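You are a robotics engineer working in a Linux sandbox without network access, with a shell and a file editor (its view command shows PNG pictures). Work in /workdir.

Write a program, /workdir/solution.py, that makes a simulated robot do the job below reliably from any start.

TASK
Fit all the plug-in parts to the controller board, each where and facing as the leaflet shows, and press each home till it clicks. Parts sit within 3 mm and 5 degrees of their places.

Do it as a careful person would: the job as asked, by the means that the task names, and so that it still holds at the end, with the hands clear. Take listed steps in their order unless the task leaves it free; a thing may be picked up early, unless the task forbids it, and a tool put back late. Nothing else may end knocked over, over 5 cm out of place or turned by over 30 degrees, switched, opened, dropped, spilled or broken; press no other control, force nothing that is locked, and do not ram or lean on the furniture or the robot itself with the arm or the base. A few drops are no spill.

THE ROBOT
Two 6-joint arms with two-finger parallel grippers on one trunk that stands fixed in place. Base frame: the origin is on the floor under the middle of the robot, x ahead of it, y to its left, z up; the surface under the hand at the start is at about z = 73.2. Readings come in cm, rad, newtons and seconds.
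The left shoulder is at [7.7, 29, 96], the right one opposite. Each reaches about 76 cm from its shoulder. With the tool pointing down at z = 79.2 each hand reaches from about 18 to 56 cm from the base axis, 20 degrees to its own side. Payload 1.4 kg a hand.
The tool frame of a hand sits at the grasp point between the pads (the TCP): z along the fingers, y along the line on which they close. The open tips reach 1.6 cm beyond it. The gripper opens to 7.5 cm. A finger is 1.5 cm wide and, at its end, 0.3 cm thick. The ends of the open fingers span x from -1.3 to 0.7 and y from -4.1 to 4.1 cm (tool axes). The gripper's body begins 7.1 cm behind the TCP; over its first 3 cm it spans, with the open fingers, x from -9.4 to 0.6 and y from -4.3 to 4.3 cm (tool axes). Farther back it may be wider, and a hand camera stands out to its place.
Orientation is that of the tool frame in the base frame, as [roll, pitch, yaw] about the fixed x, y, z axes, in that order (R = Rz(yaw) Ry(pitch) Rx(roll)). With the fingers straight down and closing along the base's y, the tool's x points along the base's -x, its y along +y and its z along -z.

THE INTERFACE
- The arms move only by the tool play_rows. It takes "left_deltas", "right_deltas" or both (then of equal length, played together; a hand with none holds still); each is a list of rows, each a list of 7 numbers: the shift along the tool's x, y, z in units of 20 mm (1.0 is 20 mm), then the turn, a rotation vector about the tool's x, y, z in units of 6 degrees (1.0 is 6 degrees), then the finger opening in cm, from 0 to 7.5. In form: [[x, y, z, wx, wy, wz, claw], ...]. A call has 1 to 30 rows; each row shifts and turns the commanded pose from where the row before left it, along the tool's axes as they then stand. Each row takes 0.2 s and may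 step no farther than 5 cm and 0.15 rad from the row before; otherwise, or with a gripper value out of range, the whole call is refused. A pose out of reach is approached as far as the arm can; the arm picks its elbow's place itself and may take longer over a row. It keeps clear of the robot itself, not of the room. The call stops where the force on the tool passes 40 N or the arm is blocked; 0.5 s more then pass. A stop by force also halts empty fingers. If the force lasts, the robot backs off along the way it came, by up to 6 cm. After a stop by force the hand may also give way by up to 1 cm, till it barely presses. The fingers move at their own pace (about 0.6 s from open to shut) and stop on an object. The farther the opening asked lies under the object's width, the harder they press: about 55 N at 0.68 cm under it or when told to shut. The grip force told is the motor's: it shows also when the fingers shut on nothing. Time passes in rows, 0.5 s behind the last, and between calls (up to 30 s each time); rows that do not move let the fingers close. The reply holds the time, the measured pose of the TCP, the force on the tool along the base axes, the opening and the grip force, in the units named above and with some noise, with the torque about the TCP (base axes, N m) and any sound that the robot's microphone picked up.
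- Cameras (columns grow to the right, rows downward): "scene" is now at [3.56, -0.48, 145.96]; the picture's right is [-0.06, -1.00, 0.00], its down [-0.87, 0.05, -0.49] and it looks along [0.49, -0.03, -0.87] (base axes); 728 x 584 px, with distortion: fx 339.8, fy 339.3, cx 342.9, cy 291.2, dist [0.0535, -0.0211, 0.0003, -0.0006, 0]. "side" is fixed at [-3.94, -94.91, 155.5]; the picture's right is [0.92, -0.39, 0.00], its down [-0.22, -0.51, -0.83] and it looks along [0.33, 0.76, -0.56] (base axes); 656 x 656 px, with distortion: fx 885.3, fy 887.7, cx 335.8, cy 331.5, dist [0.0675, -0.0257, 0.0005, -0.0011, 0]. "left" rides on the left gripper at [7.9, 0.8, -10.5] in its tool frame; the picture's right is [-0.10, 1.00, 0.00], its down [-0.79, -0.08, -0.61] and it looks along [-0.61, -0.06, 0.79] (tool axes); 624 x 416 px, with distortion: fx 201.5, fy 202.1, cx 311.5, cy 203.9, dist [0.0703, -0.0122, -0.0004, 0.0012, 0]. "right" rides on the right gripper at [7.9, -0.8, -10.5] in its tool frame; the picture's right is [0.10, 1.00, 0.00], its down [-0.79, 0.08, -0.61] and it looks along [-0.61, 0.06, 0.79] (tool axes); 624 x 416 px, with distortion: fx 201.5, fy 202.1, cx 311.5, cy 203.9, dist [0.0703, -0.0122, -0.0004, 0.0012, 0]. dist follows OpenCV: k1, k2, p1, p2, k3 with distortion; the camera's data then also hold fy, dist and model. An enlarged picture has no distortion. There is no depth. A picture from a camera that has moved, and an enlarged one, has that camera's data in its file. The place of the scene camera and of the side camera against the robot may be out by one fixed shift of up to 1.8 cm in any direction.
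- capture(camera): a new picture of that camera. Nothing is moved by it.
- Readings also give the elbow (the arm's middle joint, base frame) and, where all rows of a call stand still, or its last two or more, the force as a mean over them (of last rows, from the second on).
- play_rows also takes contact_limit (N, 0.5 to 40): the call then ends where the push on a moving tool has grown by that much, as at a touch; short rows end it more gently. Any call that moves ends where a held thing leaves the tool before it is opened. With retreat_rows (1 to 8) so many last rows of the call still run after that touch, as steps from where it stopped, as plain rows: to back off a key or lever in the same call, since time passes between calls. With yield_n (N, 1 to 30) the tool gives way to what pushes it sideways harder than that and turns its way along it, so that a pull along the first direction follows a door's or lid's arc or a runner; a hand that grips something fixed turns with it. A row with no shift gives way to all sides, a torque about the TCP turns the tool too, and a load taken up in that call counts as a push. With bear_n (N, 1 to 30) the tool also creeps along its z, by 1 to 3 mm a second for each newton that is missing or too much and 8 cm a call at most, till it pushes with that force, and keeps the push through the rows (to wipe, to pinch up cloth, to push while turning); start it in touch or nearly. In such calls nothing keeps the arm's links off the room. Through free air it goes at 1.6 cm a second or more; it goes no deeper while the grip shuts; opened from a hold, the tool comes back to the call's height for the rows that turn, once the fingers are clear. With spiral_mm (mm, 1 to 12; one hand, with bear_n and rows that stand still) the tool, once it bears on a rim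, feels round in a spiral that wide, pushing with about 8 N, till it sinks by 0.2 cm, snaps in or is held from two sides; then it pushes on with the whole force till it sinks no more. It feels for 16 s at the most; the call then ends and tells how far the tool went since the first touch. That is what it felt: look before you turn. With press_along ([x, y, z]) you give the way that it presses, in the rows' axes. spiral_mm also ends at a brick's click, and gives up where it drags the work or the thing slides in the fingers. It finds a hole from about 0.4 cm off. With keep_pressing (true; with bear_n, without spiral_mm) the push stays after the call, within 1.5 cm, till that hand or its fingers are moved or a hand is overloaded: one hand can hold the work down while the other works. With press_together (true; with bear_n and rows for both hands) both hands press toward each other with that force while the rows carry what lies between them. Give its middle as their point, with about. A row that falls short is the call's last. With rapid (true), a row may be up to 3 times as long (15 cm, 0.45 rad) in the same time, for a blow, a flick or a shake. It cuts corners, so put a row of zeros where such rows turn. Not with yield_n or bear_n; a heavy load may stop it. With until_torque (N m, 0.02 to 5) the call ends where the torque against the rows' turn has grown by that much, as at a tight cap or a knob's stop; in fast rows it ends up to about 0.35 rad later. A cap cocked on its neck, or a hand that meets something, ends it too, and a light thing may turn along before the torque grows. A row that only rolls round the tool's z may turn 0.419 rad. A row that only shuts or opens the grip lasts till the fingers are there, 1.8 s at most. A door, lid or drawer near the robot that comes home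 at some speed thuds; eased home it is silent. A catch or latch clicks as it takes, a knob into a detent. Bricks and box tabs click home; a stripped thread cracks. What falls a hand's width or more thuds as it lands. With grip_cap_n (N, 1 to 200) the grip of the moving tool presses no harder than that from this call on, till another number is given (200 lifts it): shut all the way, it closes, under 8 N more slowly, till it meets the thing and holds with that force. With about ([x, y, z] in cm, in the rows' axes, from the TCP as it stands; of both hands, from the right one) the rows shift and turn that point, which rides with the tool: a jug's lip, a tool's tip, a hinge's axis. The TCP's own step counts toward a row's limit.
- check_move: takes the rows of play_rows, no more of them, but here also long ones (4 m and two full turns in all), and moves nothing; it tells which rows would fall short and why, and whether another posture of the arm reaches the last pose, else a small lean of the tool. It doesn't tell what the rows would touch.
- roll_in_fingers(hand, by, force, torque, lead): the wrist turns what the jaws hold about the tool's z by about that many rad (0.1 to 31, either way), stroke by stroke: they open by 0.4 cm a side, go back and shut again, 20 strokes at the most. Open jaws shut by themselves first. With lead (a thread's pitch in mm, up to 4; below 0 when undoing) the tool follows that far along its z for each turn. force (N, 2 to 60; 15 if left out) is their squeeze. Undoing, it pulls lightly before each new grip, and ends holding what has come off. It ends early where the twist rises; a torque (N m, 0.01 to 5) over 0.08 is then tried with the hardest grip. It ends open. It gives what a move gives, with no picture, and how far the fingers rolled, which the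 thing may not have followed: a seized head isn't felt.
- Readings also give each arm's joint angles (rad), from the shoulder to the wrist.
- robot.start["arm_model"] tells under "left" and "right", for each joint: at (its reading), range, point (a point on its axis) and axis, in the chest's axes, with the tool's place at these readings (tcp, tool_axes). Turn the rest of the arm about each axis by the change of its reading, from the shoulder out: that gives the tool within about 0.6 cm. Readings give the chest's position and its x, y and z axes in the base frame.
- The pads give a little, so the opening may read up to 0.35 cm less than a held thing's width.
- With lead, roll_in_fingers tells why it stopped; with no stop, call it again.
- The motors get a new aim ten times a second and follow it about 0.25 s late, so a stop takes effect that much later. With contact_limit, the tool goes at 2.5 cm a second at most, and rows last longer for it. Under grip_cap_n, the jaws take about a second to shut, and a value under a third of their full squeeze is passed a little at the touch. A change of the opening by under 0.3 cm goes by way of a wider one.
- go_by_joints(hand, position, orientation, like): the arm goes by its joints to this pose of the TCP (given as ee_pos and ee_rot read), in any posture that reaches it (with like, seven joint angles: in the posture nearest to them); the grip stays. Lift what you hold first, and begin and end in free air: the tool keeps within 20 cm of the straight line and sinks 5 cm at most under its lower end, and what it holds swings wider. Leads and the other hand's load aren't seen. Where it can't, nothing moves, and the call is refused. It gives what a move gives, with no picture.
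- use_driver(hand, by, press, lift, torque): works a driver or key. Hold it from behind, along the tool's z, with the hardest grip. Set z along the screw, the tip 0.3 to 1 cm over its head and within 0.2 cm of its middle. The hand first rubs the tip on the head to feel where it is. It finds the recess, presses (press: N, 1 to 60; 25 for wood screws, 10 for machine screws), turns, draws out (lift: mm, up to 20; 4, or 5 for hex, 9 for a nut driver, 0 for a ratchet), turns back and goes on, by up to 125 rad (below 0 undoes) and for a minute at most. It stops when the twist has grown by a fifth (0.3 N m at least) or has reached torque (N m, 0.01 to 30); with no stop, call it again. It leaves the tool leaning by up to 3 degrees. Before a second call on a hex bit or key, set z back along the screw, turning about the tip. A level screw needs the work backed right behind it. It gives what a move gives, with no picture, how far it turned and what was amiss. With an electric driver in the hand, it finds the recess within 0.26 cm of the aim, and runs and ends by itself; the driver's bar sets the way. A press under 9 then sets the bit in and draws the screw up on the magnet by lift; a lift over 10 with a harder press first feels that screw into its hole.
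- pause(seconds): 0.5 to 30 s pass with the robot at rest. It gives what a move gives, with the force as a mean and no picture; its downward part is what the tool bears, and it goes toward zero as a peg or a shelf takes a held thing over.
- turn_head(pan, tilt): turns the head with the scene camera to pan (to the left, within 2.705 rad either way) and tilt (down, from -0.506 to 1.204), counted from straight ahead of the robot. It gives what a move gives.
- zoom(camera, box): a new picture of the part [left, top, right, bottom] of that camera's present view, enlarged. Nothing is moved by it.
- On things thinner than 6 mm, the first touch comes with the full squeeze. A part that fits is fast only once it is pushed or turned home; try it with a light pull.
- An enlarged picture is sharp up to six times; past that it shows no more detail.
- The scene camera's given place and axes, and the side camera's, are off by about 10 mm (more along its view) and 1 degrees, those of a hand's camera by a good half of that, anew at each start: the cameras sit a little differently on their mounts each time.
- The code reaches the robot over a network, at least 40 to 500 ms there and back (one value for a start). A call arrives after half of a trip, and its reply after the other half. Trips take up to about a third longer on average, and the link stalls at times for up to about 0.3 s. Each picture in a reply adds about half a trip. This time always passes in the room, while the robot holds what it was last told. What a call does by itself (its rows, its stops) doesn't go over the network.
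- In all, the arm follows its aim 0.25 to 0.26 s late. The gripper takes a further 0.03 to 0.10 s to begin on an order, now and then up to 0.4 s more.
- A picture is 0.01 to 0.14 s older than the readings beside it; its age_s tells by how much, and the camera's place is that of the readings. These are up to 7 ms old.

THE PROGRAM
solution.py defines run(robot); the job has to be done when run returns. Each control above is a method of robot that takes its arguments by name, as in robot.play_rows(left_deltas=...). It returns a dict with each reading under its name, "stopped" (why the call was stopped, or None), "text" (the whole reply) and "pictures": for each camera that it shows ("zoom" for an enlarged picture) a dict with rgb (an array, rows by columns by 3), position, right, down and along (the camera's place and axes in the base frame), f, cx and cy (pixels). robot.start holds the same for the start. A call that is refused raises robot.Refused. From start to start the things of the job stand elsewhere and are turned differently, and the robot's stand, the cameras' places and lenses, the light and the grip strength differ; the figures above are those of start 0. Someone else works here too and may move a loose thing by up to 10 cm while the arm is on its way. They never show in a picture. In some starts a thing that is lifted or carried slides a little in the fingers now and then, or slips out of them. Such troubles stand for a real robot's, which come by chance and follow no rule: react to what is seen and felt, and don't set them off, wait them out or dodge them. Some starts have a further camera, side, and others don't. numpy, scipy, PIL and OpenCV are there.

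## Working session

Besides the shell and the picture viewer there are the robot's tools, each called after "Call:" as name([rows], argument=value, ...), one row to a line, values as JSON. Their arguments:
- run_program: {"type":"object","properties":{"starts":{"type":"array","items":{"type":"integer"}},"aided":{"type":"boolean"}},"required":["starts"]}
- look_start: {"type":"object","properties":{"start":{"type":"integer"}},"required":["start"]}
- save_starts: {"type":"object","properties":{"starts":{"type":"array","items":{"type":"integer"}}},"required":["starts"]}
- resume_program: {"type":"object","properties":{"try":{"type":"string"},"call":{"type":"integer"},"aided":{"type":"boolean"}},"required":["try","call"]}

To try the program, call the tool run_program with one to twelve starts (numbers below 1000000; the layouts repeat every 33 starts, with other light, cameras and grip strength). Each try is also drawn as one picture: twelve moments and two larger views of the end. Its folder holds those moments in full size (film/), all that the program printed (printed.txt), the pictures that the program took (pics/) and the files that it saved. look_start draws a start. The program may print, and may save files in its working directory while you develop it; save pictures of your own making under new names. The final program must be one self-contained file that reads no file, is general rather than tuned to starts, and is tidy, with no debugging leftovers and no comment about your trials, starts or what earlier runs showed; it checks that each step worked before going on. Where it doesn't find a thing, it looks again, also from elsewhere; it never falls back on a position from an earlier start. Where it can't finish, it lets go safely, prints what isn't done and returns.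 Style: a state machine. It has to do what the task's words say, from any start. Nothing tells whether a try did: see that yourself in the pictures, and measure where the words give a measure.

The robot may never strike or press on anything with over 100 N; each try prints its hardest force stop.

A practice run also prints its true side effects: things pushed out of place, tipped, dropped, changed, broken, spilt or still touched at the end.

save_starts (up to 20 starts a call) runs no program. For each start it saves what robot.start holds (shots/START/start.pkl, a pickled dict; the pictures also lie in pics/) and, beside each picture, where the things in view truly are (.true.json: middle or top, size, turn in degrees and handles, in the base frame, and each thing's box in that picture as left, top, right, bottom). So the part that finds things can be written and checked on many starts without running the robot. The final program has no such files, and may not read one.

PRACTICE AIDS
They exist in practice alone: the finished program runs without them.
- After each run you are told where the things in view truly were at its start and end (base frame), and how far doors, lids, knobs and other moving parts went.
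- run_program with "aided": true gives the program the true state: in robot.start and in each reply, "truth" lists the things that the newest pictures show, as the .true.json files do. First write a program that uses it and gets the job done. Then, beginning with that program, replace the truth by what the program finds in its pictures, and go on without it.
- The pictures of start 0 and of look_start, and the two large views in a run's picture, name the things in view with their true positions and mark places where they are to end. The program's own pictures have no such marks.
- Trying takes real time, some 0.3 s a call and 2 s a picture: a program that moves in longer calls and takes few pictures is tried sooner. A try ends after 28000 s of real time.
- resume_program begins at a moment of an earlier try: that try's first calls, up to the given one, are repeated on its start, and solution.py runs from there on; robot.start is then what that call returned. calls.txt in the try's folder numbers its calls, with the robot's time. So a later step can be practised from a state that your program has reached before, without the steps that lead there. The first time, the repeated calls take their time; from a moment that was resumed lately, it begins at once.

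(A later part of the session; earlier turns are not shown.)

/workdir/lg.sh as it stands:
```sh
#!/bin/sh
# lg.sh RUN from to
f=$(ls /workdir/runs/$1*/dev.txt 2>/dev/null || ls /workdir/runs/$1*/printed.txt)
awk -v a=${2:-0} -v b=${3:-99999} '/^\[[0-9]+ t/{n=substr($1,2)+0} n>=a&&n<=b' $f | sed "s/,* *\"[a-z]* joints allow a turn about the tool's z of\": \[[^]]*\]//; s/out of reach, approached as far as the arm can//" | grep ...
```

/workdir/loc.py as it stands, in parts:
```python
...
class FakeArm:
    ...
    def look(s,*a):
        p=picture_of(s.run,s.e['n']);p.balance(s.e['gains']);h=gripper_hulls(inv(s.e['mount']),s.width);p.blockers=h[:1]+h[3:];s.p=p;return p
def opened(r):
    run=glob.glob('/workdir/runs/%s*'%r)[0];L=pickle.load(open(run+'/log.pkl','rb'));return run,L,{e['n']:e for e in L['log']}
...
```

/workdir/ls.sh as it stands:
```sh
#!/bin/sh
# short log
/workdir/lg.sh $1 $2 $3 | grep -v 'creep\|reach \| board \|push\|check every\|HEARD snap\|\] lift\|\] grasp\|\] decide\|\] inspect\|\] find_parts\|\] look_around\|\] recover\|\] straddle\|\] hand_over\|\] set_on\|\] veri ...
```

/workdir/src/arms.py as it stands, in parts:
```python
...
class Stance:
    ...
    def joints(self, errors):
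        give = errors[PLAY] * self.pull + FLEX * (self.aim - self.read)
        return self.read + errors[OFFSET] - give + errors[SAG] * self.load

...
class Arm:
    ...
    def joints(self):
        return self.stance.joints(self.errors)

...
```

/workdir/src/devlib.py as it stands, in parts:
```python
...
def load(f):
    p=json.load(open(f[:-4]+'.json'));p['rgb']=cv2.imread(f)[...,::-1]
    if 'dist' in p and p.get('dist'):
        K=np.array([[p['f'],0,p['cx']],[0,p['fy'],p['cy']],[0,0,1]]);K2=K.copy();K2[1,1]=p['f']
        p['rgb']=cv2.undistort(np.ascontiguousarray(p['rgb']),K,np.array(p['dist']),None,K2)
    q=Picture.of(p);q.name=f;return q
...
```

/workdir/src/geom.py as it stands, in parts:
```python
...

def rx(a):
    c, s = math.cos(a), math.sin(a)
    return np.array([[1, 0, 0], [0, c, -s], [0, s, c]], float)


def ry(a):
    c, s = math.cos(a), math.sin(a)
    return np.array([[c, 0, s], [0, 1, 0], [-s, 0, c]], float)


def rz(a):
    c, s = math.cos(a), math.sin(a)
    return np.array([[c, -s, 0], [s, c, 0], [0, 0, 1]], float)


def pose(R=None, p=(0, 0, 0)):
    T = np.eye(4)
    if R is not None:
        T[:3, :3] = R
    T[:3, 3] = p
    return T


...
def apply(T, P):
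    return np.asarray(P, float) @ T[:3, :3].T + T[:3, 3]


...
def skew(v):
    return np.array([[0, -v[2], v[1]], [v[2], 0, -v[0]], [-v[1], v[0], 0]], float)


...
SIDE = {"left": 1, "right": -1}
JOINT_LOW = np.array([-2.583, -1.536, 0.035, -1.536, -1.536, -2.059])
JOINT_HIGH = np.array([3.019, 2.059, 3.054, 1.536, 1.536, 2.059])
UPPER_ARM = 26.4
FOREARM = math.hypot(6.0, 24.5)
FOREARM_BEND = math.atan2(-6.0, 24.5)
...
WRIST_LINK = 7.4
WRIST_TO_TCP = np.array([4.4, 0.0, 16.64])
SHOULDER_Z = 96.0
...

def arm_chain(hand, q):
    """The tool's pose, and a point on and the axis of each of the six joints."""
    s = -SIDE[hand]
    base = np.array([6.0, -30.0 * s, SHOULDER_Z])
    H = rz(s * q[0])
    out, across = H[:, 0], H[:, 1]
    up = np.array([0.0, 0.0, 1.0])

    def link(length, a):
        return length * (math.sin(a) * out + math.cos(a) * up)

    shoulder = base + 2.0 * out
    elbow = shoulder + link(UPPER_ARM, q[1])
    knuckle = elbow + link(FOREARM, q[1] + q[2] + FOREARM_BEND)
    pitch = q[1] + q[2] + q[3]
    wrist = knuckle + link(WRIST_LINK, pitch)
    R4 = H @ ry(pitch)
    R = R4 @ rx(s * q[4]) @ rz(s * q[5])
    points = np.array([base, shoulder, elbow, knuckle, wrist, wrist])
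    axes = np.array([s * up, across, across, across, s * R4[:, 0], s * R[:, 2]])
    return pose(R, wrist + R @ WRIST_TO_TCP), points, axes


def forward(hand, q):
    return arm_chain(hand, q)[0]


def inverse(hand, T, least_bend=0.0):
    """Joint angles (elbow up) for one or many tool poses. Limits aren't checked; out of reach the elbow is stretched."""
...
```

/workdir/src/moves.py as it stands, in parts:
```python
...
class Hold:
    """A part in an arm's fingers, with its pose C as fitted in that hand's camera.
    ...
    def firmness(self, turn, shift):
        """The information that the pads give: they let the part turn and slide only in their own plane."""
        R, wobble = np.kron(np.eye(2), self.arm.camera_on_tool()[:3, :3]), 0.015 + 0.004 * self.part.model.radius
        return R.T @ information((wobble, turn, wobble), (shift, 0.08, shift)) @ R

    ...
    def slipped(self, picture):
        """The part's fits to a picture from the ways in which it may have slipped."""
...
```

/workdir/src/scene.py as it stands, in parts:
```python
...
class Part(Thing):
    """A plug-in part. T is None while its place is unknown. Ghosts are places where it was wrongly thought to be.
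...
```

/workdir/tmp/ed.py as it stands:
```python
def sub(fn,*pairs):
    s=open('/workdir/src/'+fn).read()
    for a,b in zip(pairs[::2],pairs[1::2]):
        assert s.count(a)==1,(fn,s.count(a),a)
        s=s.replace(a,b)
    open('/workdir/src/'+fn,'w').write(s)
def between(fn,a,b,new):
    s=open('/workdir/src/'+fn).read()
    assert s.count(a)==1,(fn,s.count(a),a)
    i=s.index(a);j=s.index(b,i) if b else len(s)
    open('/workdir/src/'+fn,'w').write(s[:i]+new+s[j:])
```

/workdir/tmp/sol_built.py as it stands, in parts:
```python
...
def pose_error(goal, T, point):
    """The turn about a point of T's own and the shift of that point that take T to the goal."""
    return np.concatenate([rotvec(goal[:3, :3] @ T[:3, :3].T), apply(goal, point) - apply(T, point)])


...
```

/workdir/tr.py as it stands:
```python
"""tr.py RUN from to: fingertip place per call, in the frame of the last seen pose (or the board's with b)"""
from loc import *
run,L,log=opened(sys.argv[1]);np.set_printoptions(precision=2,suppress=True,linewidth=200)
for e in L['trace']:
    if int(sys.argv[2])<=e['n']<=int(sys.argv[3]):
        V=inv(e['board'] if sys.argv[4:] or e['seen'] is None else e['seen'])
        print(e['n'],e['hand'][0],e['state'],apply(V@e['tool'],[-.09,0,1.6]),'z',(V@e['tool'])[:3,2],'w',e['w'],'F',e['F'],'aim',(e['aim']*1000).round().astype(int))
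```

View /workdir/tmp/m.jpg

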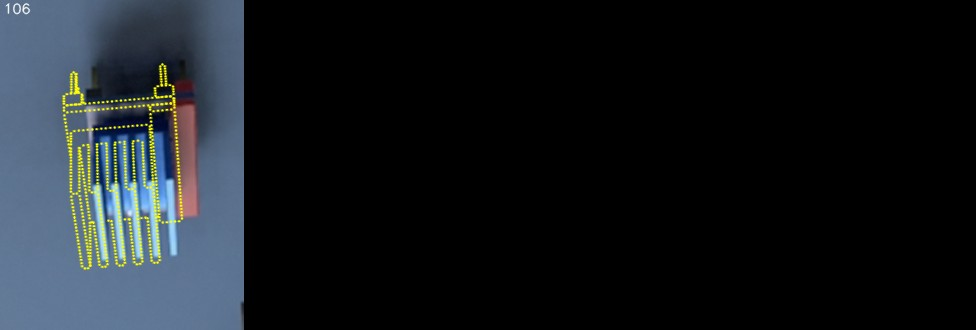

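```bash
cd /workdir && ./lg.sh 035_start42 185 255 | grep -v 'extra\|creep\|reach ' | sed 's/  */ /g' | cut -c1-150; echo ------; grep -n "push\|TOUCH\|press relay\|Fitted the relay" runs/035_start42/dev.txt | awk '/press relay/{f=1} f{print} /Fitted the relay/{exit}' | sed 's/  */ /g' | cut -c1-120
```

```text
[251 t381 r605] recover blue driver
------
450:[595 t884 r1236] press relay
451: push -14.0 [ 4. 1. 14.] z 79.79 
452: push -19.0 [ 1. 0. 16.] z 79.82 
453: push -24.0 [ 0. -0. 22.] z 79.84 
454: push -1.0 [-3. -0. 3.] z 79.73 
462: TOUCH 0.02 [0. 0.3 0.02] [ 1. 0.1 -0.3] F [ 2. -0. 5.] e -0.02 
467: TOUCH 0.36 [-0.11 -0.09 -0.05] [-0. -0.2 0.4] F [-1. 0. 2.] e -0.02 
468:[620 t914 r1276] press relay
469: push -14.0 [ 0. -1. 10.] z 79.67 
470: push -19.0 [ 3. 2. 18.] z 79.62 
471: push -24.0 [ 1. 0. 19.] z 79.57 
472: push -1.0 [-2. -2. 0.] z 79.38 
480: TOUCH 0.37 [-0.11 -0.1 -0.06] [ 0.5 0.1 -0.1] F [2. 1. 5.] e -0.04 
481:[638 t936 r1307] press relay
482: push -14.0 [-2. -0. 10.] z 79.65 
483: push -19.0 [ 1. -0. 16.] z 79.66 
484: push -24.0 [ 1. 0. 21.] z 79.61 
485: push -1.0 [-3. -1. 1.] z 79.46 
513: TOUCH 0.77 [-0.06 -0.05 -0. ] [ 0.2 -0.2 -0.2] F [-3. -2. 3.] e -0.02 
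514:[683 t1000 r1398] press relay
515: push -14.0 [-0. 1. 8.] z 79.55 
516: push -19.0 [-0. -1. 14.] z 79.45 
518: push -24.0 [-2. -0. 19.] z 79.06 snap
519: push -1.0 [-4. -0. -1.] z 78.95 snap
523:Fitted the relay (HEAT).
```

```bash
cd /workdir && ./lg.sh 035_start34 92 166 | grep -v 'extra\|creep' | sed 's/  */ /g' | cut -c1-150; echo -----;  ./lg.sh 035_start47 715 742 | grep -v 'extra\|creep' | sed 's/  */ /g' | cut -c1-150
```

```text
[100 t202 r341] press blue driver
 push -14.0 [-0. -0. 10.] z 78.63 
 #102 play_rows STOP None HEARD snap
 push -19.0 [-1. -1. 15.] z 78.36 snap
 push -1.0 [-2. -1. 2.] z 78.23 snap
[106 t212 r353] verify blue driver
 #107 board 0.67 [-0. 0. -0.] [-0.05 -0.11 0. ]
 #107 home 0.84 [-0.2 -0.9 -0.1] [ 0.03 0.01 -0.03]
Fitted the blue driver (X).
[107 t212 r356] approach blue driver
 plan 2.6 r y+15+ tip[0.18, 0.0, 1.37] fit
 #109 locate 0.85 [1.2 3.2 0.6] [-0.5 0.05 0.18]
 plan 2.4 r y+15+ tip[0.18, 0.0, 1.37] fit
[109 t219 r364] straddle blue driver
 reach 1 calls [0.08 0. 0.27]
 reach 4 calls [-0.19 0.46 0.55]
[114 t229 r372] grasp blue driver
TROUBLE the fingers missed the blue driver
[115 t231 r375] recover blue driver
[118 t241 r383] look_around blue driver
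[127 t243 r400] find_parts blue driver
[127 t243 r403] approach blue driver
 plan 3.8 l x+30- tip[0.15, 0.3, 1.5] fit
 #129 locate 1.18 [-0.8 0.8 -0.3] [-0.13 -0.16 -0.12]
 plan 3.8 l x+30- tip[0.15, 0.3, 1.5] fit
[129 t257 r415] straddle blue driver
 reach 1 calls [ 0.06 -0.02 0.12]
 reach 4 calls [-0.08 0. -0. ]
[134 t268 r423] grasp blue driver
[135 t270 r425] lift blue driver
[136 t272 r427] inspect blue driver
 #137 hold 0.74 w0.99 [-0.1 0.3 0.3] [-0.17 0.02 0.07]
[137 t272 r431] decide blue driver
 next 3.5 l x+30- tip[0.18, 0.26, 1.52] fit
[137 t272 r431] align blue driver
 #139 hold 0.74 w0.99 [-0. 0.8 0. ] [-0.03 -0.01 0.08]
 #139 board 0.57 [ 0. -0.2 -0.2] [-0.17 0.09 -0. ]
 off [ 0.19 -0.22 1.6 ] [-0.9 0.3 -0.2] F [ 1. -0. 2.] e -0.06 
[139 t280 r442] set_on blue driver
 reach 1 calls [-0.06 -0.05 -0. ]
 #149 hold 0.74 w0.99 [-0. 0. -0.1] [ 0. 0. -0.01]
 #149 board 0.57 [ 0. -0.1 0. ] [-0.01 0.04 0.01]
 TOUCH 0.74 [-0. -0.02 -0.04] [-0.1 0.1 0.2] F [0. 1. 4.] e -0.04 
[149 t294 r459] press blue driver
 push -14.0 [ 0. 1. 10.] z 78.88 
 #151 play_rows STOP None HEARD snap
 push -19.0 [ 1. -1. 14.] z 78.39 snap
 push -1.0 [ 2. -0. 1.] z 78.25 snap
[155 t305 r469] verify blue driver
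 #156 board 0.57 [ 0.1 0.2 -0.1] [ 0.13 -0.1 0.03]
 #156 home 0.79 [0.3 0.5 0.4] [ 0.01 -0.04 0.05]
Fitted the blue driver (Y).
[156 t305 r471] approach blue driver
 plan 2.4 r y+0+ tip[0.46, 0.0, 1.23] fit
 #159 locate 1.31 [1.5 0.8 0.4] [-0.23 0.17 0.17]
 plan 2.3 r y+0+ tip[0.46, 0.0, 1.23] fit
[159 t318 r483] straddle blue driver
 reach 1 calls [0.1 0.04 0.05]
 reach 1 calls [0.12 0.01 0.03]
[161 t323 r486] grasp blue driver
TROUBLE the fingers missed the blue driver
[162 t324 r488] recover blue driver
[165 t334 r497] look_around blue driver
-----
[718 t1413 r2104] verify red fuse
 #719 board 0.41 [-0.1 -0. -0.1] [0.05 0.01 0.04]
 #719 home 0.70 [0.1 0.1 0.4] [0.04 0.02 0.01]
Fitted the red fuse (10 A).
[719 t1413 r2106] approach green fuse
 plan 9.9 r x-75- tip[0.0, -0.02, 0.64] pass > y+15- tip[0.03, 0.0, 1.35] gap 0.26 3.0 [38. -0. 85.]
 #722 locate 1.74 [0.4 1.3 1. ] [ 0.22 -0.21 -0.42]
 plan 11.0 r x-75- tip[0.0, -0.02, 0.87] pass > y+15- tip[0.03, 0.0, 1.57] gap 0.26 3.0 [38. -0. 85.]
[722 t1423 r2117] straddle green fuse
 reach 5 calls [ 0.36 -0.23 -0.54]
[727 t1430 r2124] nestle green fuse
 #736 near 0.91 dz -0.23
 tip [0.14 1. 1.21] slid [-0.35 0.06 0.44]
[737 t1439 r2132] grasp green fuse
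TROUBLE the fingers missed the green fuse
[738 t1440 r2134] recover green fuse
[741 t1447 r2139] look_around green fuse
```

```bash
cd /workdir && ./ls.sh 035_start42 100 252 | grep -v 'extra' | cut -c1-130 | tail -32; python view.py 035_start34 m.jpg 420 4 109 159 >/dev/null; cp tmp/m.jpg tmp/m1.jpg; python tr.py 035_start34 159 162; python tr.py 035_start47 723 738; sed -n 1,40p view.py
```

```text
 next 4.5 l y-120+ tip[0.31, 0.01, 0.45] pass > y+15+ tip[-0.03, 0.0, 1.74] gap 0.71 4.6 [37. 1. 85.]
[140 t235] meet blue driver
 #142 hold 0.36 w1.96 [-0. 0.1 0.2] [ 0.04 -0. -0.05]
[144 t248] take blue driver
 #145 passed 0.46 [ 0. -1.3 0.1] [-0.38 -0.14 0.06]
 #149 passed 0.53 [0.8 0.6 0.6] [ 0.04 -0.18 0.31]
 #157 hold 0.65 w1.26 [ -0.2 -16.7 0.3] [0.23 0.02 0.25]
 next 2.1 r y+30+ tip[0.24, -0.01, 1.84] fit
[157 t268] align blue driver
 #159 hold 0.65 w1.26 [-0.1 -0.2 0.1] [-0.02 0. 0.03]
 off [0.41 0.23 1.34] [ 0.2 -0.6 -0.1] F [1. 0. 2.] e -0.06 
 #166 hold 0.65 w1.26 [ 0.1 0.2 -0.1] [-0.03 0. 0.04]
 TOUCH 0.11 [-0.05 -0.21 0. ] [-0.3 -0.7 -0.3] F [1. 1. 4.] e -0.70 
 #177 hold 0.65 w1.26 [ 0.1 -0.4 -0. ] [ 0.02 0. -0.02]
 TOUCH 0.02 [-0.22 0.16 -0.02] [0.6 0.5 0.5] F [-1. 1. 6.] e -0.74 
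 #184 hold 0.65 w1.26 [-0. 0.3 0.1] [-0.02 0. 0.02]
 TOUCH 0.03 [-0.21 0.1 -0.03] [0.2 0.9 0.3] F [-0. 1. 6.] e -0.76 
 #195 hold 0.65 w1.26 [-0. -0.2 -0. ] [ 0.01 -0.02 -0.01]
 TOUCH 0.03 [-0.21 -0.16 0.01] [-0.5 0.6 0.3] F [-1. 1. 6.] e -0.78 
 #204 hold 0.65 w1.26 [0. 0.3 0. ] [-0.01 0.02 0.01]
 TOUCH 0.25 [-0.05 0.13 -0.03] [-0. 0.4 0.2] F [-4. 1. 5.] e -0.78 
 #214 hold 0.65 w1.26 [ 0. -0.3 -0. ] [ 0.02 -0.01 -0.02]
 TOUCH 0.04 [-0.2 -0.2 0.01] [-1.1 0.8 0.2] F [-1. 1. 4.] e -0.78 
 #225 hold 0.65 w1.26 [-0. 0.4 0. ] [-0.02 0. 0.02]
 TOUCH 0.00 [0.17 0.44 0.39] [ 0.7 0.3 -0.1] F [-5. 1. 5.] e -0.78 
 #236 hold 0.65 w1.26 [ 0. -0.3 -0.1] [ 0.02 -0. -0.03]
 TOUCH 0.00 [0.2 0.29 0. ] [ 0.1 0.4 -0.1] F [-2. 0. 5.] e -0.38 
 #245 hold 0.65 w1.26 [-0. 0.1 0. ] [-0.02 0. 0.03]
 TOUCH 0.00 [ 0.27 0.1 -0.04] [-0.5 0.4 -0.5] F [-5. 1. 5.] e -0.40 
 #250 hold 0.65 w1.26 [-0. -0.3 0. ] [ 0.02 -0. -0.03]
 TOUCH 0.16 [0.14 0.15 0.1 ] [ 0. -0.8 0.1] F [-1. 0. 6.] e -0.38 
TROUBLE the blue driver doesn't find its socket
160 r straddle [0.37 0.04 2.91] z [ 0. -0. -1.] w 3.36 F [0. 1. 2.] aim [ -7  33  11 -18  18 -12]
161 r straddle [0.34 0.01 1.2 ] z [-0.  0. -1.] w 3.36 F [-1.  0.  2.] aim [ -2  29  19 -26   8  -5]
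162 r grasp [0.27 0.06 1.01] z [-0.  0. -1.] w 1.89 F [1. 2. 4.] aim [ -2  29  11 -18   8  -5]
723 r straddle [0.22 1.32 1.66] z [ 0.01 -0.97 -0.24] w 2.4 F [-8. -2.  6.] aim [-10  44 -23 -52 -14 -11]
724 r straddle [0.2  1.32 1.65] z [ 0.01 -0.97 -0.24] w 2.4 F [-5. -1.  7.] aim [ -5  45 -11 -54  17  23]
725 r straddle [0.21 1.31 1.65] z [ 0.01 -0.97 -0.24] w 2.4 F [-5. -1.  8.] aim [ -5  48 -12 -49  21  11]
726 r straddle [0.21 1.31 1.65] z [ 0.01 -0.97 -0.24] w 2.4 F [-6. -2.  8.] aim [ -5  49 -10 -55  22  11]
727 r straddle [0.25 1.31 1.63] z [ 0.01 -0.97 -0.24] w 2.4 F [-5. -1.  9.] aim [ -4  52 -10 -55  25   9]
728 r nestle [0.2  1.32 1.67] z [ 0.01 -0.97 -0.24] w 2.4 F [-4. -1.  5.] aim [ -5  22  -9 -76  23  10]
729 r nestle [0.26 1.33 1.64] z [ 0.01 -0.97 -0.24] w 2.4 F [-4. -0.  5.] aim [ -4  21 -10 -78  29  10]
730 r nestle [0.24 1.31 1.61] z [ 0.01 -0.97 -0.24] w 2.4 F [-1. -1.  5.] aim [ -4  20 -10 -79  26  10]
731 r nestle [0.25 1.31 1.6 ] z [ 0.01 -0.97 -0.24] w 2.4 F [-3.  0.  5.] aim [ -4  20  -9 -82  30  10]
732 r nestle [0.26 1.31 1.6 ] z [ 0.01 -0.97 -0.24] w 2.4 F [-4. -0.  5.] aim [ -4  20  -9 -84  32  10]
733 r nestle [0.26 1.31 1.6 ] z [ 0.01 -0.97 -0.24] w 2.4 F [-4. -2.  6.] aim [ -4  20  -9 -86  33  10]
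734 r nestle [0.22 1.31 1.58] z [ 0.01 -0.97 -0.24] w 2.4 F [-5. -1. 14.] aim [ -4  79  -1 -24  11  11]
735 r nestle [0.14 1.32 1.59] z [ 0.01 -0.97 -0.24] w 2.39 F [-0. -0. 13.] aim [ -3  65  16 -10   2   1]
737 r nestle [0.16 1.   1.25] z [ 0.01 -0.97 -0.24] w 2.39 F [-1.  1.  8.] aim [-2 41  7 -6  2  3]
738 r grasp [0.57 0.5  1.62] z [ 0.03 -0.97 -0.23] w 0.0 F [0. 0. 3.] aim [-2 33  1 -9 -4  2]
"""view.py run out.jpg size cols n1 n2 ... : overlays of hand pictures (prefix r: raw, w: whole)"""
import sys;sys.path.insert(0,'/workdir/src')
from devlib import *
import job
from job import *
run=glob.glob('/workdir/runs/%s*'%sys.argv[1])[0];size=int(sys.argv[3]);cols=int(sys.argv[4])
L=pickle.load(open(run+'/log.pkl','rb'));log={e['n']:e for e in L['log']}
def picture_of(run,n):
    F=sorted((f for f in glob.glob(run+'/pics/*.png') if not os.path.basename(f).startswith('000')),key=lambda f:int(os.path.basename(f).split('_')[0]))
    calls=[l.split()[:4] for l in open(run+'/calls.txt')]
    ns=[int(c[0].strip('.:')) for c in calls if len(c)>1 and any(w.startswith(('zoom','capture')) for w in c[1:])]
    return load(F[ns.index(n)])
if __name__=='__main__':
    ims=[]
    for a in sys.argv[5:]:
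        n=int(a.lstrip('rw'));e=log[n];p=picture_of(run,n);items=[]
        if e['kind']:
            m=KINDS[e['kind']].model
            if 'C2' in e: items.append((m,e['C2']))
            elif e.get('found') is not None: items.append((m,inv(e['camera'])@e['found']))
            elif e.get('got') is not None: items.append((m,e['got']))
            elif e['T'] is not None: items.append((m,inv(e['camera'])@e['T']))
        if 'w' in a or not items: lo=np.zeros(2,int);hi=p.size
        else:
            uv=p.project(apply(items[0][1],m.outline));c=(uv.min(0)+uv.max(0))/2;h=np.ptp(uv,axis=0).max()*0.85
            lo=np.clip(c-h,0,p.size-60).astype(int);hi=np.clip(c+h,lo+60,p.size).astype(int)
        if 'board' in e: items.append((board_with([STEPS[k] for k in e['fitted']]),e['board']))
        s=size/max(hi-lo)
        im=cv2.resize(p.rgb[lo[1]:hi[1],lo[0]:hi[0],::-1],None,fx=s,fy=s,interpolation=cv2.INTER_CUBIC)
        hulls=gripper_hulls(inv(e['mount']),e['width']);p.blockers=hulls[:1]+hulls[3:]
        if 'r' not in a:
            for k,(m,C) in enumerate(items):
                E=Edges(m,p,C,3);p.blockers.append((m,C))
                for q in (p.project(apply(C,E.P))-lo+.5)*s-.5: cv2.circle(im,(int(q[0]*16),int(q[1]*16)),12,[(0,255,255),(255,0,255)][k],-1,cv2.LINE_AA,4)
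        ims.append(im)
    montage(ims,cols,'/workdir/tmp/'+sys.argv[2],sys.argv[5:])
```

View /workdir/tmp/m1.jpg

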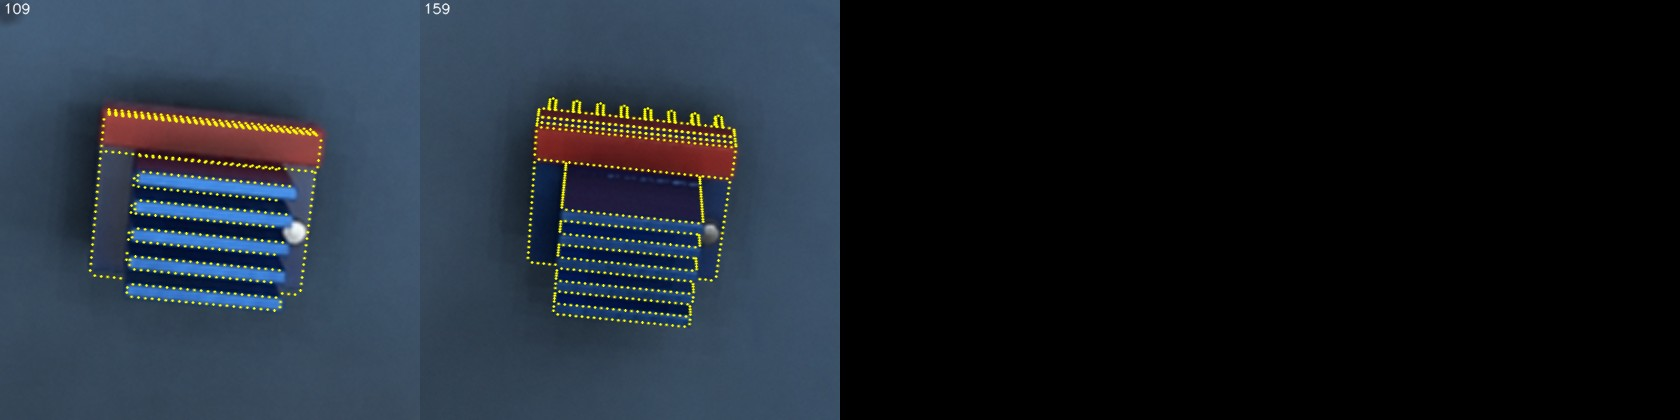

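```bash
cd /workdir && cat > tmp/z1.py <<'E'
import sys;sys.path.insert(0,'/workdir/src')
from devlib import *
from job import *
np.set_printoptions(precision=2,suppress=True)
for run in sorted(glob.glob('/workdir/runs/035*')):
    L=pickle.load(open(run+'/log.pkl','rb'));b=L['bench'];out=[]
    for e in L['log']:
        if e.get('found') is not None:
            m=KINDS[e['kind']].model;c=apply(e['found'],m.corners)
            if b.relief.at(c,0.5).max()<b.table+0.1: out.append('%s%s%+.1f'%(e['hand'][0],''.join(w[0] for w in e['kind'].split()),c[:,2].min()-b.table))
    print(run[-7:],'table %.2f'%b.table,' '.join(out))
E
python tmp/z1.py; grep fingers runs/035*/dev.txt | grep -v missed | cut -c10-; python view.py 035_start42 m.jpg 420 4 142 149 157 r157
```

```text
start33 table 73.06 lbd-0.1 lbd+0.1 lbd-0.1 lp-0.1 rr+0.2 rgp+0.1 lgp-0.0 rgp+0.2 rop+0.0 rgp+0.0 rgp+0.1 rrf-0.3
start34 table 73.08 rbd+0.2 rbd+0.1 lbd-0.1 rbd+0.2 lbd+0.0 rbd+0.2 rpd-0.1 rp-0.0 lr-0.1 lc-0.0 rgp-0.1 rop+0.1 rgp+0.0 lgp-0.0 rrf-0.3 rgf-0.3
start35 table 73.08 lbd+0.1 lbd-0.2 lbd-0.0 lbd-0.2 lbd+0.0 rpd-0.1 lr+0.0 lr+0.2 rgp+0.2 rop+0.2 rrf-0.5 rrf-0.1 rrf+0.1 rgf-0.5 rgf-0.6 rgf-0.4 rgf-0.6 rgf-0.7
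start38 table 73.32 rbd-0.3 rbd-0.0 rbd+0.1 rbd+0.0 rpd-0.2 lp-0.3 lr-0.3 rgp-0.0 rop+0.2 rgp+0.0 rrf-0.5 rrf-0.1 rrf-0.1 lrf-0.6 lrf-0.3 rgf-0.4 rgf-0.4 lgf-0.4 rgf-0.2 lgf-0.6
start41 table 73.10 lbd-0.0 lbd-0.1 lbd-0.3 rpd+0.2 rpd+0.1 lp-0.2 rp+0.2 rr-0.3 rgp-0.5 lgp-0.0 lgp+0.0 rgp+0.3 rgp-0.1 lgp+0.2 lgp+0.1 rrf-0.6 rgf-0.2
start42 table 72.97 rbd+0.1 lbd+0.2 rbd+0.0 lbd-0.6 rbd+0.3 rpd-0.0 rp-0.2 rr-0.1 rr+0.1 rr+0.2 rc-0.2 lc-0.2 rop+0.1 rgp+0.1 rgp-0.0 lgp-0.0 rrf-0.2 lrf-0.1 lgf-0.5 lgf-0.3 rb+0.1 lb-0.1
start44 table 73.09 lbd-0.3 lbd-0.4 rpd-0.0 rpd-0.1 rpd+0.1 lp-0.3 rr+0.1 lr+0.3 lgp+0.1 lop-0.1 lop+0.1 lop+0.1 rgp-0.1 rrf-0.2 rrf-0.3 rgf-0.1 rgf-0.1 lb-0.3 rb-0.0
start47 table 73.12 lbd-0.3 lbd-0.1 rpd-0.0 lp-0.0 lr+0.1 rgp-0.2 rop-0.2 rgp+0.0 rrf-0.5 rgf-0.4 rgf-0.3 rb-0.2
start33/dev.txt:   fingers (np.float32(0.51071036), array([ 0.33, -0.41,  0.34]))
start33/dev.txt:   fingers (np.float32(0.56848216), array([-0.34, -0.67, -0.06]))
start34/dev.txt:   fingers (np.float32(0.50489235), array([-0.66, -0.42, -0.56]))
start34/dev.txt:   fingers (np.float32(0.5856191), array([ 0.08, -0.12, -0.1 ]))
start35/dev.txt:   fingers (np.float32(0.6515176), array([-0.06,  0.24, -0.78]))
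start35/dev.txt:   fingers (np.float32(0.5316171), array([-0.38, -0.13, -0.52]))
start35/dev.txt:TROUBLE the red fuse isn't in the fingers as it should be
start38/dev.txt:   fingers (np.float32(0.43238354), array([-0.85, -0.68,  0.48]))
start38/dev.txt:   fingers (np.float32(0.62282264), array([ 0.03, -0.4 , -0.22]))
start38/dev.txt:TROUBLE the fingers don't get round the blue driver
start41/dev.txt:   fingers (np.float32(0.5107375), array([0.78, 0.62, 0.44]))
start41/dev.txt:   fingers (np.float32(0.5360747), array([0.47, 0.37, 0.22]))
start42/dev.txt:   fingers (np.float32(0.48081982), array([-0.49,  0.45, -0.66]))
start42/dev.txt:   fingers (np.float32(0.59069544), array([ 0.54,  0.64, -1.74]))
start44/dev.txt:   fingers (np.float32(0.5730871), array([-0.41, -0.02, -0.38]))
start44/dev.txt:   fingers (np.float32(0.51662374), array([0.09, 0.15, 0.46]))
start44/dev.txt:TROUBLE the fingers don't get round the purple driver
start47/dev.txt:   fingers (np.float32(0.4548192), array([-0.15, -0.13, -0.  ]))
start47/dev.txt:   fingers (np.float32(0.50183976), array([-0.15, -0.73,  0.5 ]))
```

View /workdir/tmp/m.jpg

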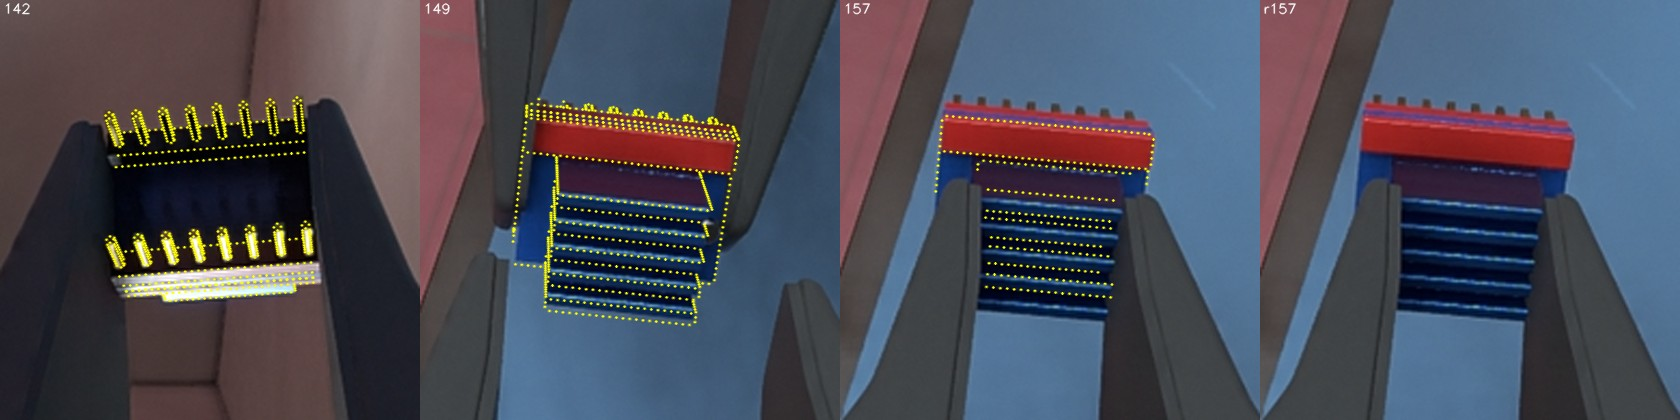

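```bash
cd /workdir && python - <<'E'
import re
exec(open('tmp/ed.py').read())
sub('geom.py','''def rx(a):
    c, s = math.cos(a), math.sin(a)
    return np.array([[1, 0, 0], [0, c, -s], [0, s, c]], float)


def ry(a):
    c, s = math.cos(a), math.sin(a)
    return np.array([[c, 0, s], [0, 1, 0], [-s, 0, c]], float)


def rz(a):
    c, s = math.cos(a), math.sin(a)
    return np.array([[c, -s, 0], [s, c, 0], [0, 0, 1]], float)


def pose(R=None, p=(0, 0, 0)):
    T = np.eye(4)
    if R is not None:
        T[:3, :3] = R
    T[:3, 3] = p
    return T
''','''def about_axis(k, angle):
    """The turn about the x, y or z axis (k = 0, 1, 2) by one or many angles."""
    i, j, c, s = (k + 1) % 3, (k + 2) % 3, np.cos(angle), np.sin(angle)
    R = np.zeros(np.shape(angle) + (3, 3))
    R[..., k, k], R[..., i, i], R[..., i, j], R[..., j, i], R[..., j, j] = 1, c, -s, s, c
    return R


rx, ry, rz = (functools.partial(about_axis, k) for k in range(3))


def pose(R=None, p=(0, 0, 0)):
    R = np.eye(3) if R is None else R
    T = np.zeros(R.shape[:-2] + (4, 4))
    T[..., :3, :3], T[..., :3, 3], T[..., 3, 3] = R, p, 1
    return T
''')
between('geom.py','def arm_chain','def forward','''def arm_chain(hand, q):
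    """For one or many sets of joint angles: the tool's pose, and a point on and the axis of each of the six joints."""
    s, q = -SIDE[hand], np.asarray(q).T
    H = rz(s * q[0])
    base = np.array([6.0, -30.0 * s, SHOULDER_Z]) + 0 * H[..., 0]
    shoulder = base + 2.0 * H[..., 0]
    elbow = shoulder + UPPER_ARM * (H @ ry(q[1]))[..., 2]
    knuckle = elbow + FOREARM * (H @ ry(q[1] + q[2] + FOREARM_BEND))[..., 2]
    link = H @ ry(q[1] + q[2] + q[3])
    wrist = knuckle + WRIST_LINK * link[..., 2]
    R = link @ rx(s * q[4]) @ rz(s * q[5])
    points = np.stack([base, shoulder, elbow, knuckle, wrist, wrist], -2)
    axes = np.stack([s * H[..., 2], H[..., 1], H[..., 1], H[..., 1], s * link[..., 0], s * R[..., 2]], -2)
    return pose(R, wrist + R @ WRIST_TO_TCP), points, axes


''')
E
grep -n "skew" src/*.py | head -3; cat > tmp/g1.py <<'E'
import sys;sys.path.insert(0,'/workdir/src')
from geom import *
import time
Q=np.random.uniform(JOINT_LOW*.5+.3,JOINT_HIGH*.5,(1000,6));Q[:,2]=np.abs(Q[:,2])+.5;Q[:,0]*=.3;Q[:,1]=np.abs(Q[:,1])*.3
for h in SIDE: print(np.median(np.abs(inverse(h,forward(h,Q))-Q).max(1)),forward(h,Q[:0]).shape)
t=time.time()
for q in Q: forward('left',q)
print(time.time()-t)
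E
python tmp/g1.py; cat tmp/s1.py | head -30; ls runs | sed 's/_.*//' | uniq -c | tail -8 | tr '\n' ' '; python view.py 035_start47 m.jpg 560 2 w722 w736
```

```text
src/geom.py:78:def skew(v):
4.440892098500626e-16 (0, 4, 4)
4.440892098500626e-16 (0, 4, 4)
0.0724172592163086
import sys;sys.path.insert(0,'/workdir')
from loc import *
cv2.setNumThreads(1)
rng=np.random.default_rng(0)
for r in sys.argv[1:]:
    run,L,log=opened(r);prev=None
    for n,e in log.items():
        if 'C2' not in e: continue
        if e['state']=='inspect': prev=None
        arm=FakeArm(run,e);p=arm.look();part=Part(KINDS[e['kind']]);h=Hold.__new__(Hold);h.arm,h.part,h.grasp=arm,part,e['grasp'];m=part.model
        def test(C):
            h.C=h.anchor=C
            b=fit(m,[(p,np.eye(4))],C,(7,4,3,2,2),(C,h.firmness(.03,.15)))
            alts=[g for g in h.slipped(p) if g.count>.5*b.count]
            return b,max(alts[:11],key=lambda g:g.support),max(alts,key=lambda g:g.support)
        if prev is None: prev=fit(m,[(p,np.eye(4))],e['C2'],(2,),(e['C2'],h.firmness(.03,.15))).support;continue
        b=fit(m,[(p,np.eye(4))],e['C'],(7,4,3,2,2),(e['C'],h.firmness(.03,.15)))
        M=e['mount'];c=e['grasp'].contact[0]
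        if b.support<.85*prev:
            b,a,a2=test(e['C']);d=pose_error(M@a.T,M@e['C'],c)
            print(r[-2:],n,e['kind'],'prev %.2f stay %.2f inplane %.2f any %.2f'%(prev,b.support,a.support,a2.support),np.degrees(d[:3]).round(),d[3:].round(2))
        if 'fuse' in e['kind'] and e['state']=='set_on' and rng.random()<.5:
            for turn,sh in ((0,(0,0,.25)),(0,(.25,0,0)),(.2,(0,0,0))):
                C=inv(M)@shifted(turned(M@e['C2'],(0,turn,0),apply(M@e['C2'],c)),sh);b,a,a2=test(C)
                d=pose_error(M@b.T,M@e['C2'],c);d2=pose_error(M@a.T,M@e['C2'],c)
                print('      sim',n,turn,sh,'prev %.2f stay %.2f inplane %.2f'%(prev,b.support,a.support),'left',np.degrees(d[1]).round(),d[3:].round(2),'|',np.degrees(d2[1]).round(),d2[3:].round(2))
      1 028       1 029       1 030       1 031       1 032       3 033       1 034       8 035 
```

View /workdir/tmp/m.jpg

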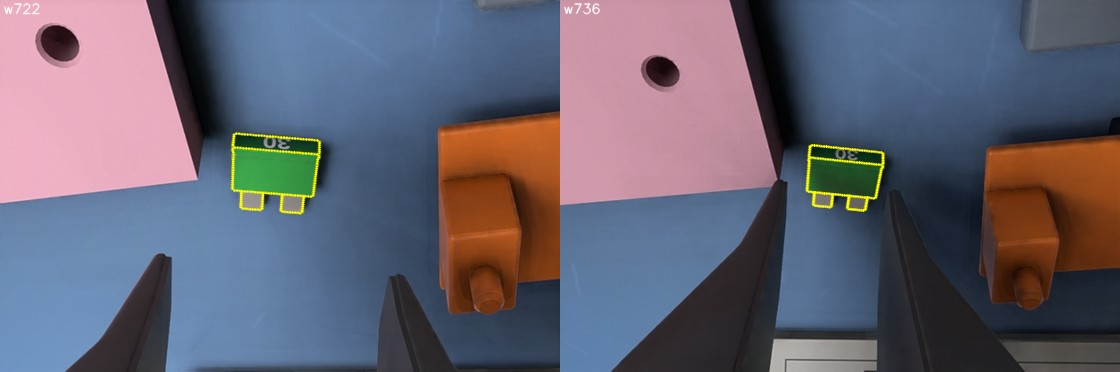

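```bash
cd /workdir && python - <<'E'
exec(open('tmp/ed.py').read())
between('geom.py','def skew(v):','# ------','')
E
sed -n 1,30p loc.py | cut -c1-220; cat > tmp/s2.py <<'E'
import sys;sys.path.insert(0,'/workdir')
from loc import *
cv2.setNumThreads(1)
out=[]
for r in sys.argv[2:]:
    run,L,log=opened(r)
    for n,e in log.items():
        if 'C2' not in e: continue
        M=e['mount'];c=e['grasp'].contact[0];d=pose_error(M@e['C2'],M@e['C'],c)
        if np.linalg.norm(d[:3])<.075 and np.linalg.norm(d[3:])<(.42 if e['state']=='inspect' else .22): continue
        if np.linalg.norm(d[:3])>2: continue
        arm=FakeArm(run,e);p=arm.look();part=Part(KINDS[e['kind']]);h=Hold.__new__(Hold);h.arm,h.part,h.grasp=arm,part,e['grasp'];m=part.model
        h.C=h.anchor=C=e['C']
        b=fit(m,[(p,np.eye(4))],C,(7,4,3,2,2),(C,h.firmness(.03,.15)))
        alts=[b]+list(h.slipped(p))
        out.append(dict(run=r,n=n,state=e['state'],kind=e['kind'],alts=[(g.T,g.support,g.count) for g in alts],C2=e['C2']))
pickle.dump(out,open(sys.argv[1],'wb'));print(len(out))
E
(python tmp/s2.py tmp/sa.pkl 035_start33 035_start34 035_start35 035_start38 035_start41 &  python tmp/s2.py tmp/sb.pkl 035_start42 035_start44 035_start47 $(ls runs | grep '^03[34]'); wait)
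```

```text
"""loc.py run n...: replays locate on logged pictures"""
import sys;sys.path.insert(0,'/workdir/src')
from devlib import *
import finder,moves
from job import *
np.set_printoptions(precision=2)
def picture_of(run,n):
    F=sorted((f for f in glob.glob(run+'/pics/*.png') if not os.path.basename(f).startswith('000')),key=lambda f:int(os.path.basename(f).split('_')[0]))
    ns=[int(c[0]) for c in (l.split()[:4] for l in open(run+'/calls.txt')) if len(c)>1 and any(w.startswith(('zoom','capture')) for w in c[1:])]
    return load(F[ns.index(n)])
class FakeArm:
    def __init__(s,run,e): s.e=e;s.run=run;s.width=e['width']
    def camera(s): return s.e['camera']
    def camera_on_tool(s): return s.e['mount']
    @property
    def tool(s): return s.e['camera']@inv(s.e['mount'])
    def look(s,*a):
        p=picture_of(s.run,s.e['n']);p.balance(s.e['gains']);h=gripper_hulls(inv(s.e['mount']),s.width);p.blockers=h[:1]+h[3:];s.p=p;return p
def opened(r):
    run=glob.glob('/workdir/runs/%s*'%r)[0];L=pickle.load(open(run+'/log.pkl','rb'));return run,L,{e['n']:e for e in L['log']}
def others_of(e):
    out=[]
    for k,T in e['others']: q=Part(KINDS[k]);q.T=T;out.append(q)
    return out
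if __name__=='__main__':
    run,L,log=opened(sys.argv[1]);ims=[]
    pol=Search.polish
    def polish(s,T,firm):
        r=pol(s,T,firm);e=pose_error(r.T,part.T,part.model.centre)
        if not firm: print('   a %.2f e %.2f s %.2f'%(r.areas,r.edges,r.score),np.degrees(e[:3]).round(),e[3:])
16Traceback (most recent call last):
  File "/workdir/tmp/s2.py", line 6, in <module>
    run,L,log=opened(r)
              ~~~~~~^^^
  File "/workdir/loc.py", line 20, in opened
    run=glob.glob('/workdir/runs/%s*'%r)[0];L=pickle.load(open(run+'/log.pkl','rb'));return run,L,{e['n']:e for e in L['log']}
                                                          ~~~~^^^^^^^^^^^^^^^^^^^^^
FileNotFoundError: [Errno 2] No such file or directory: '/workdir/runs/034_start27/log.pkl'
```

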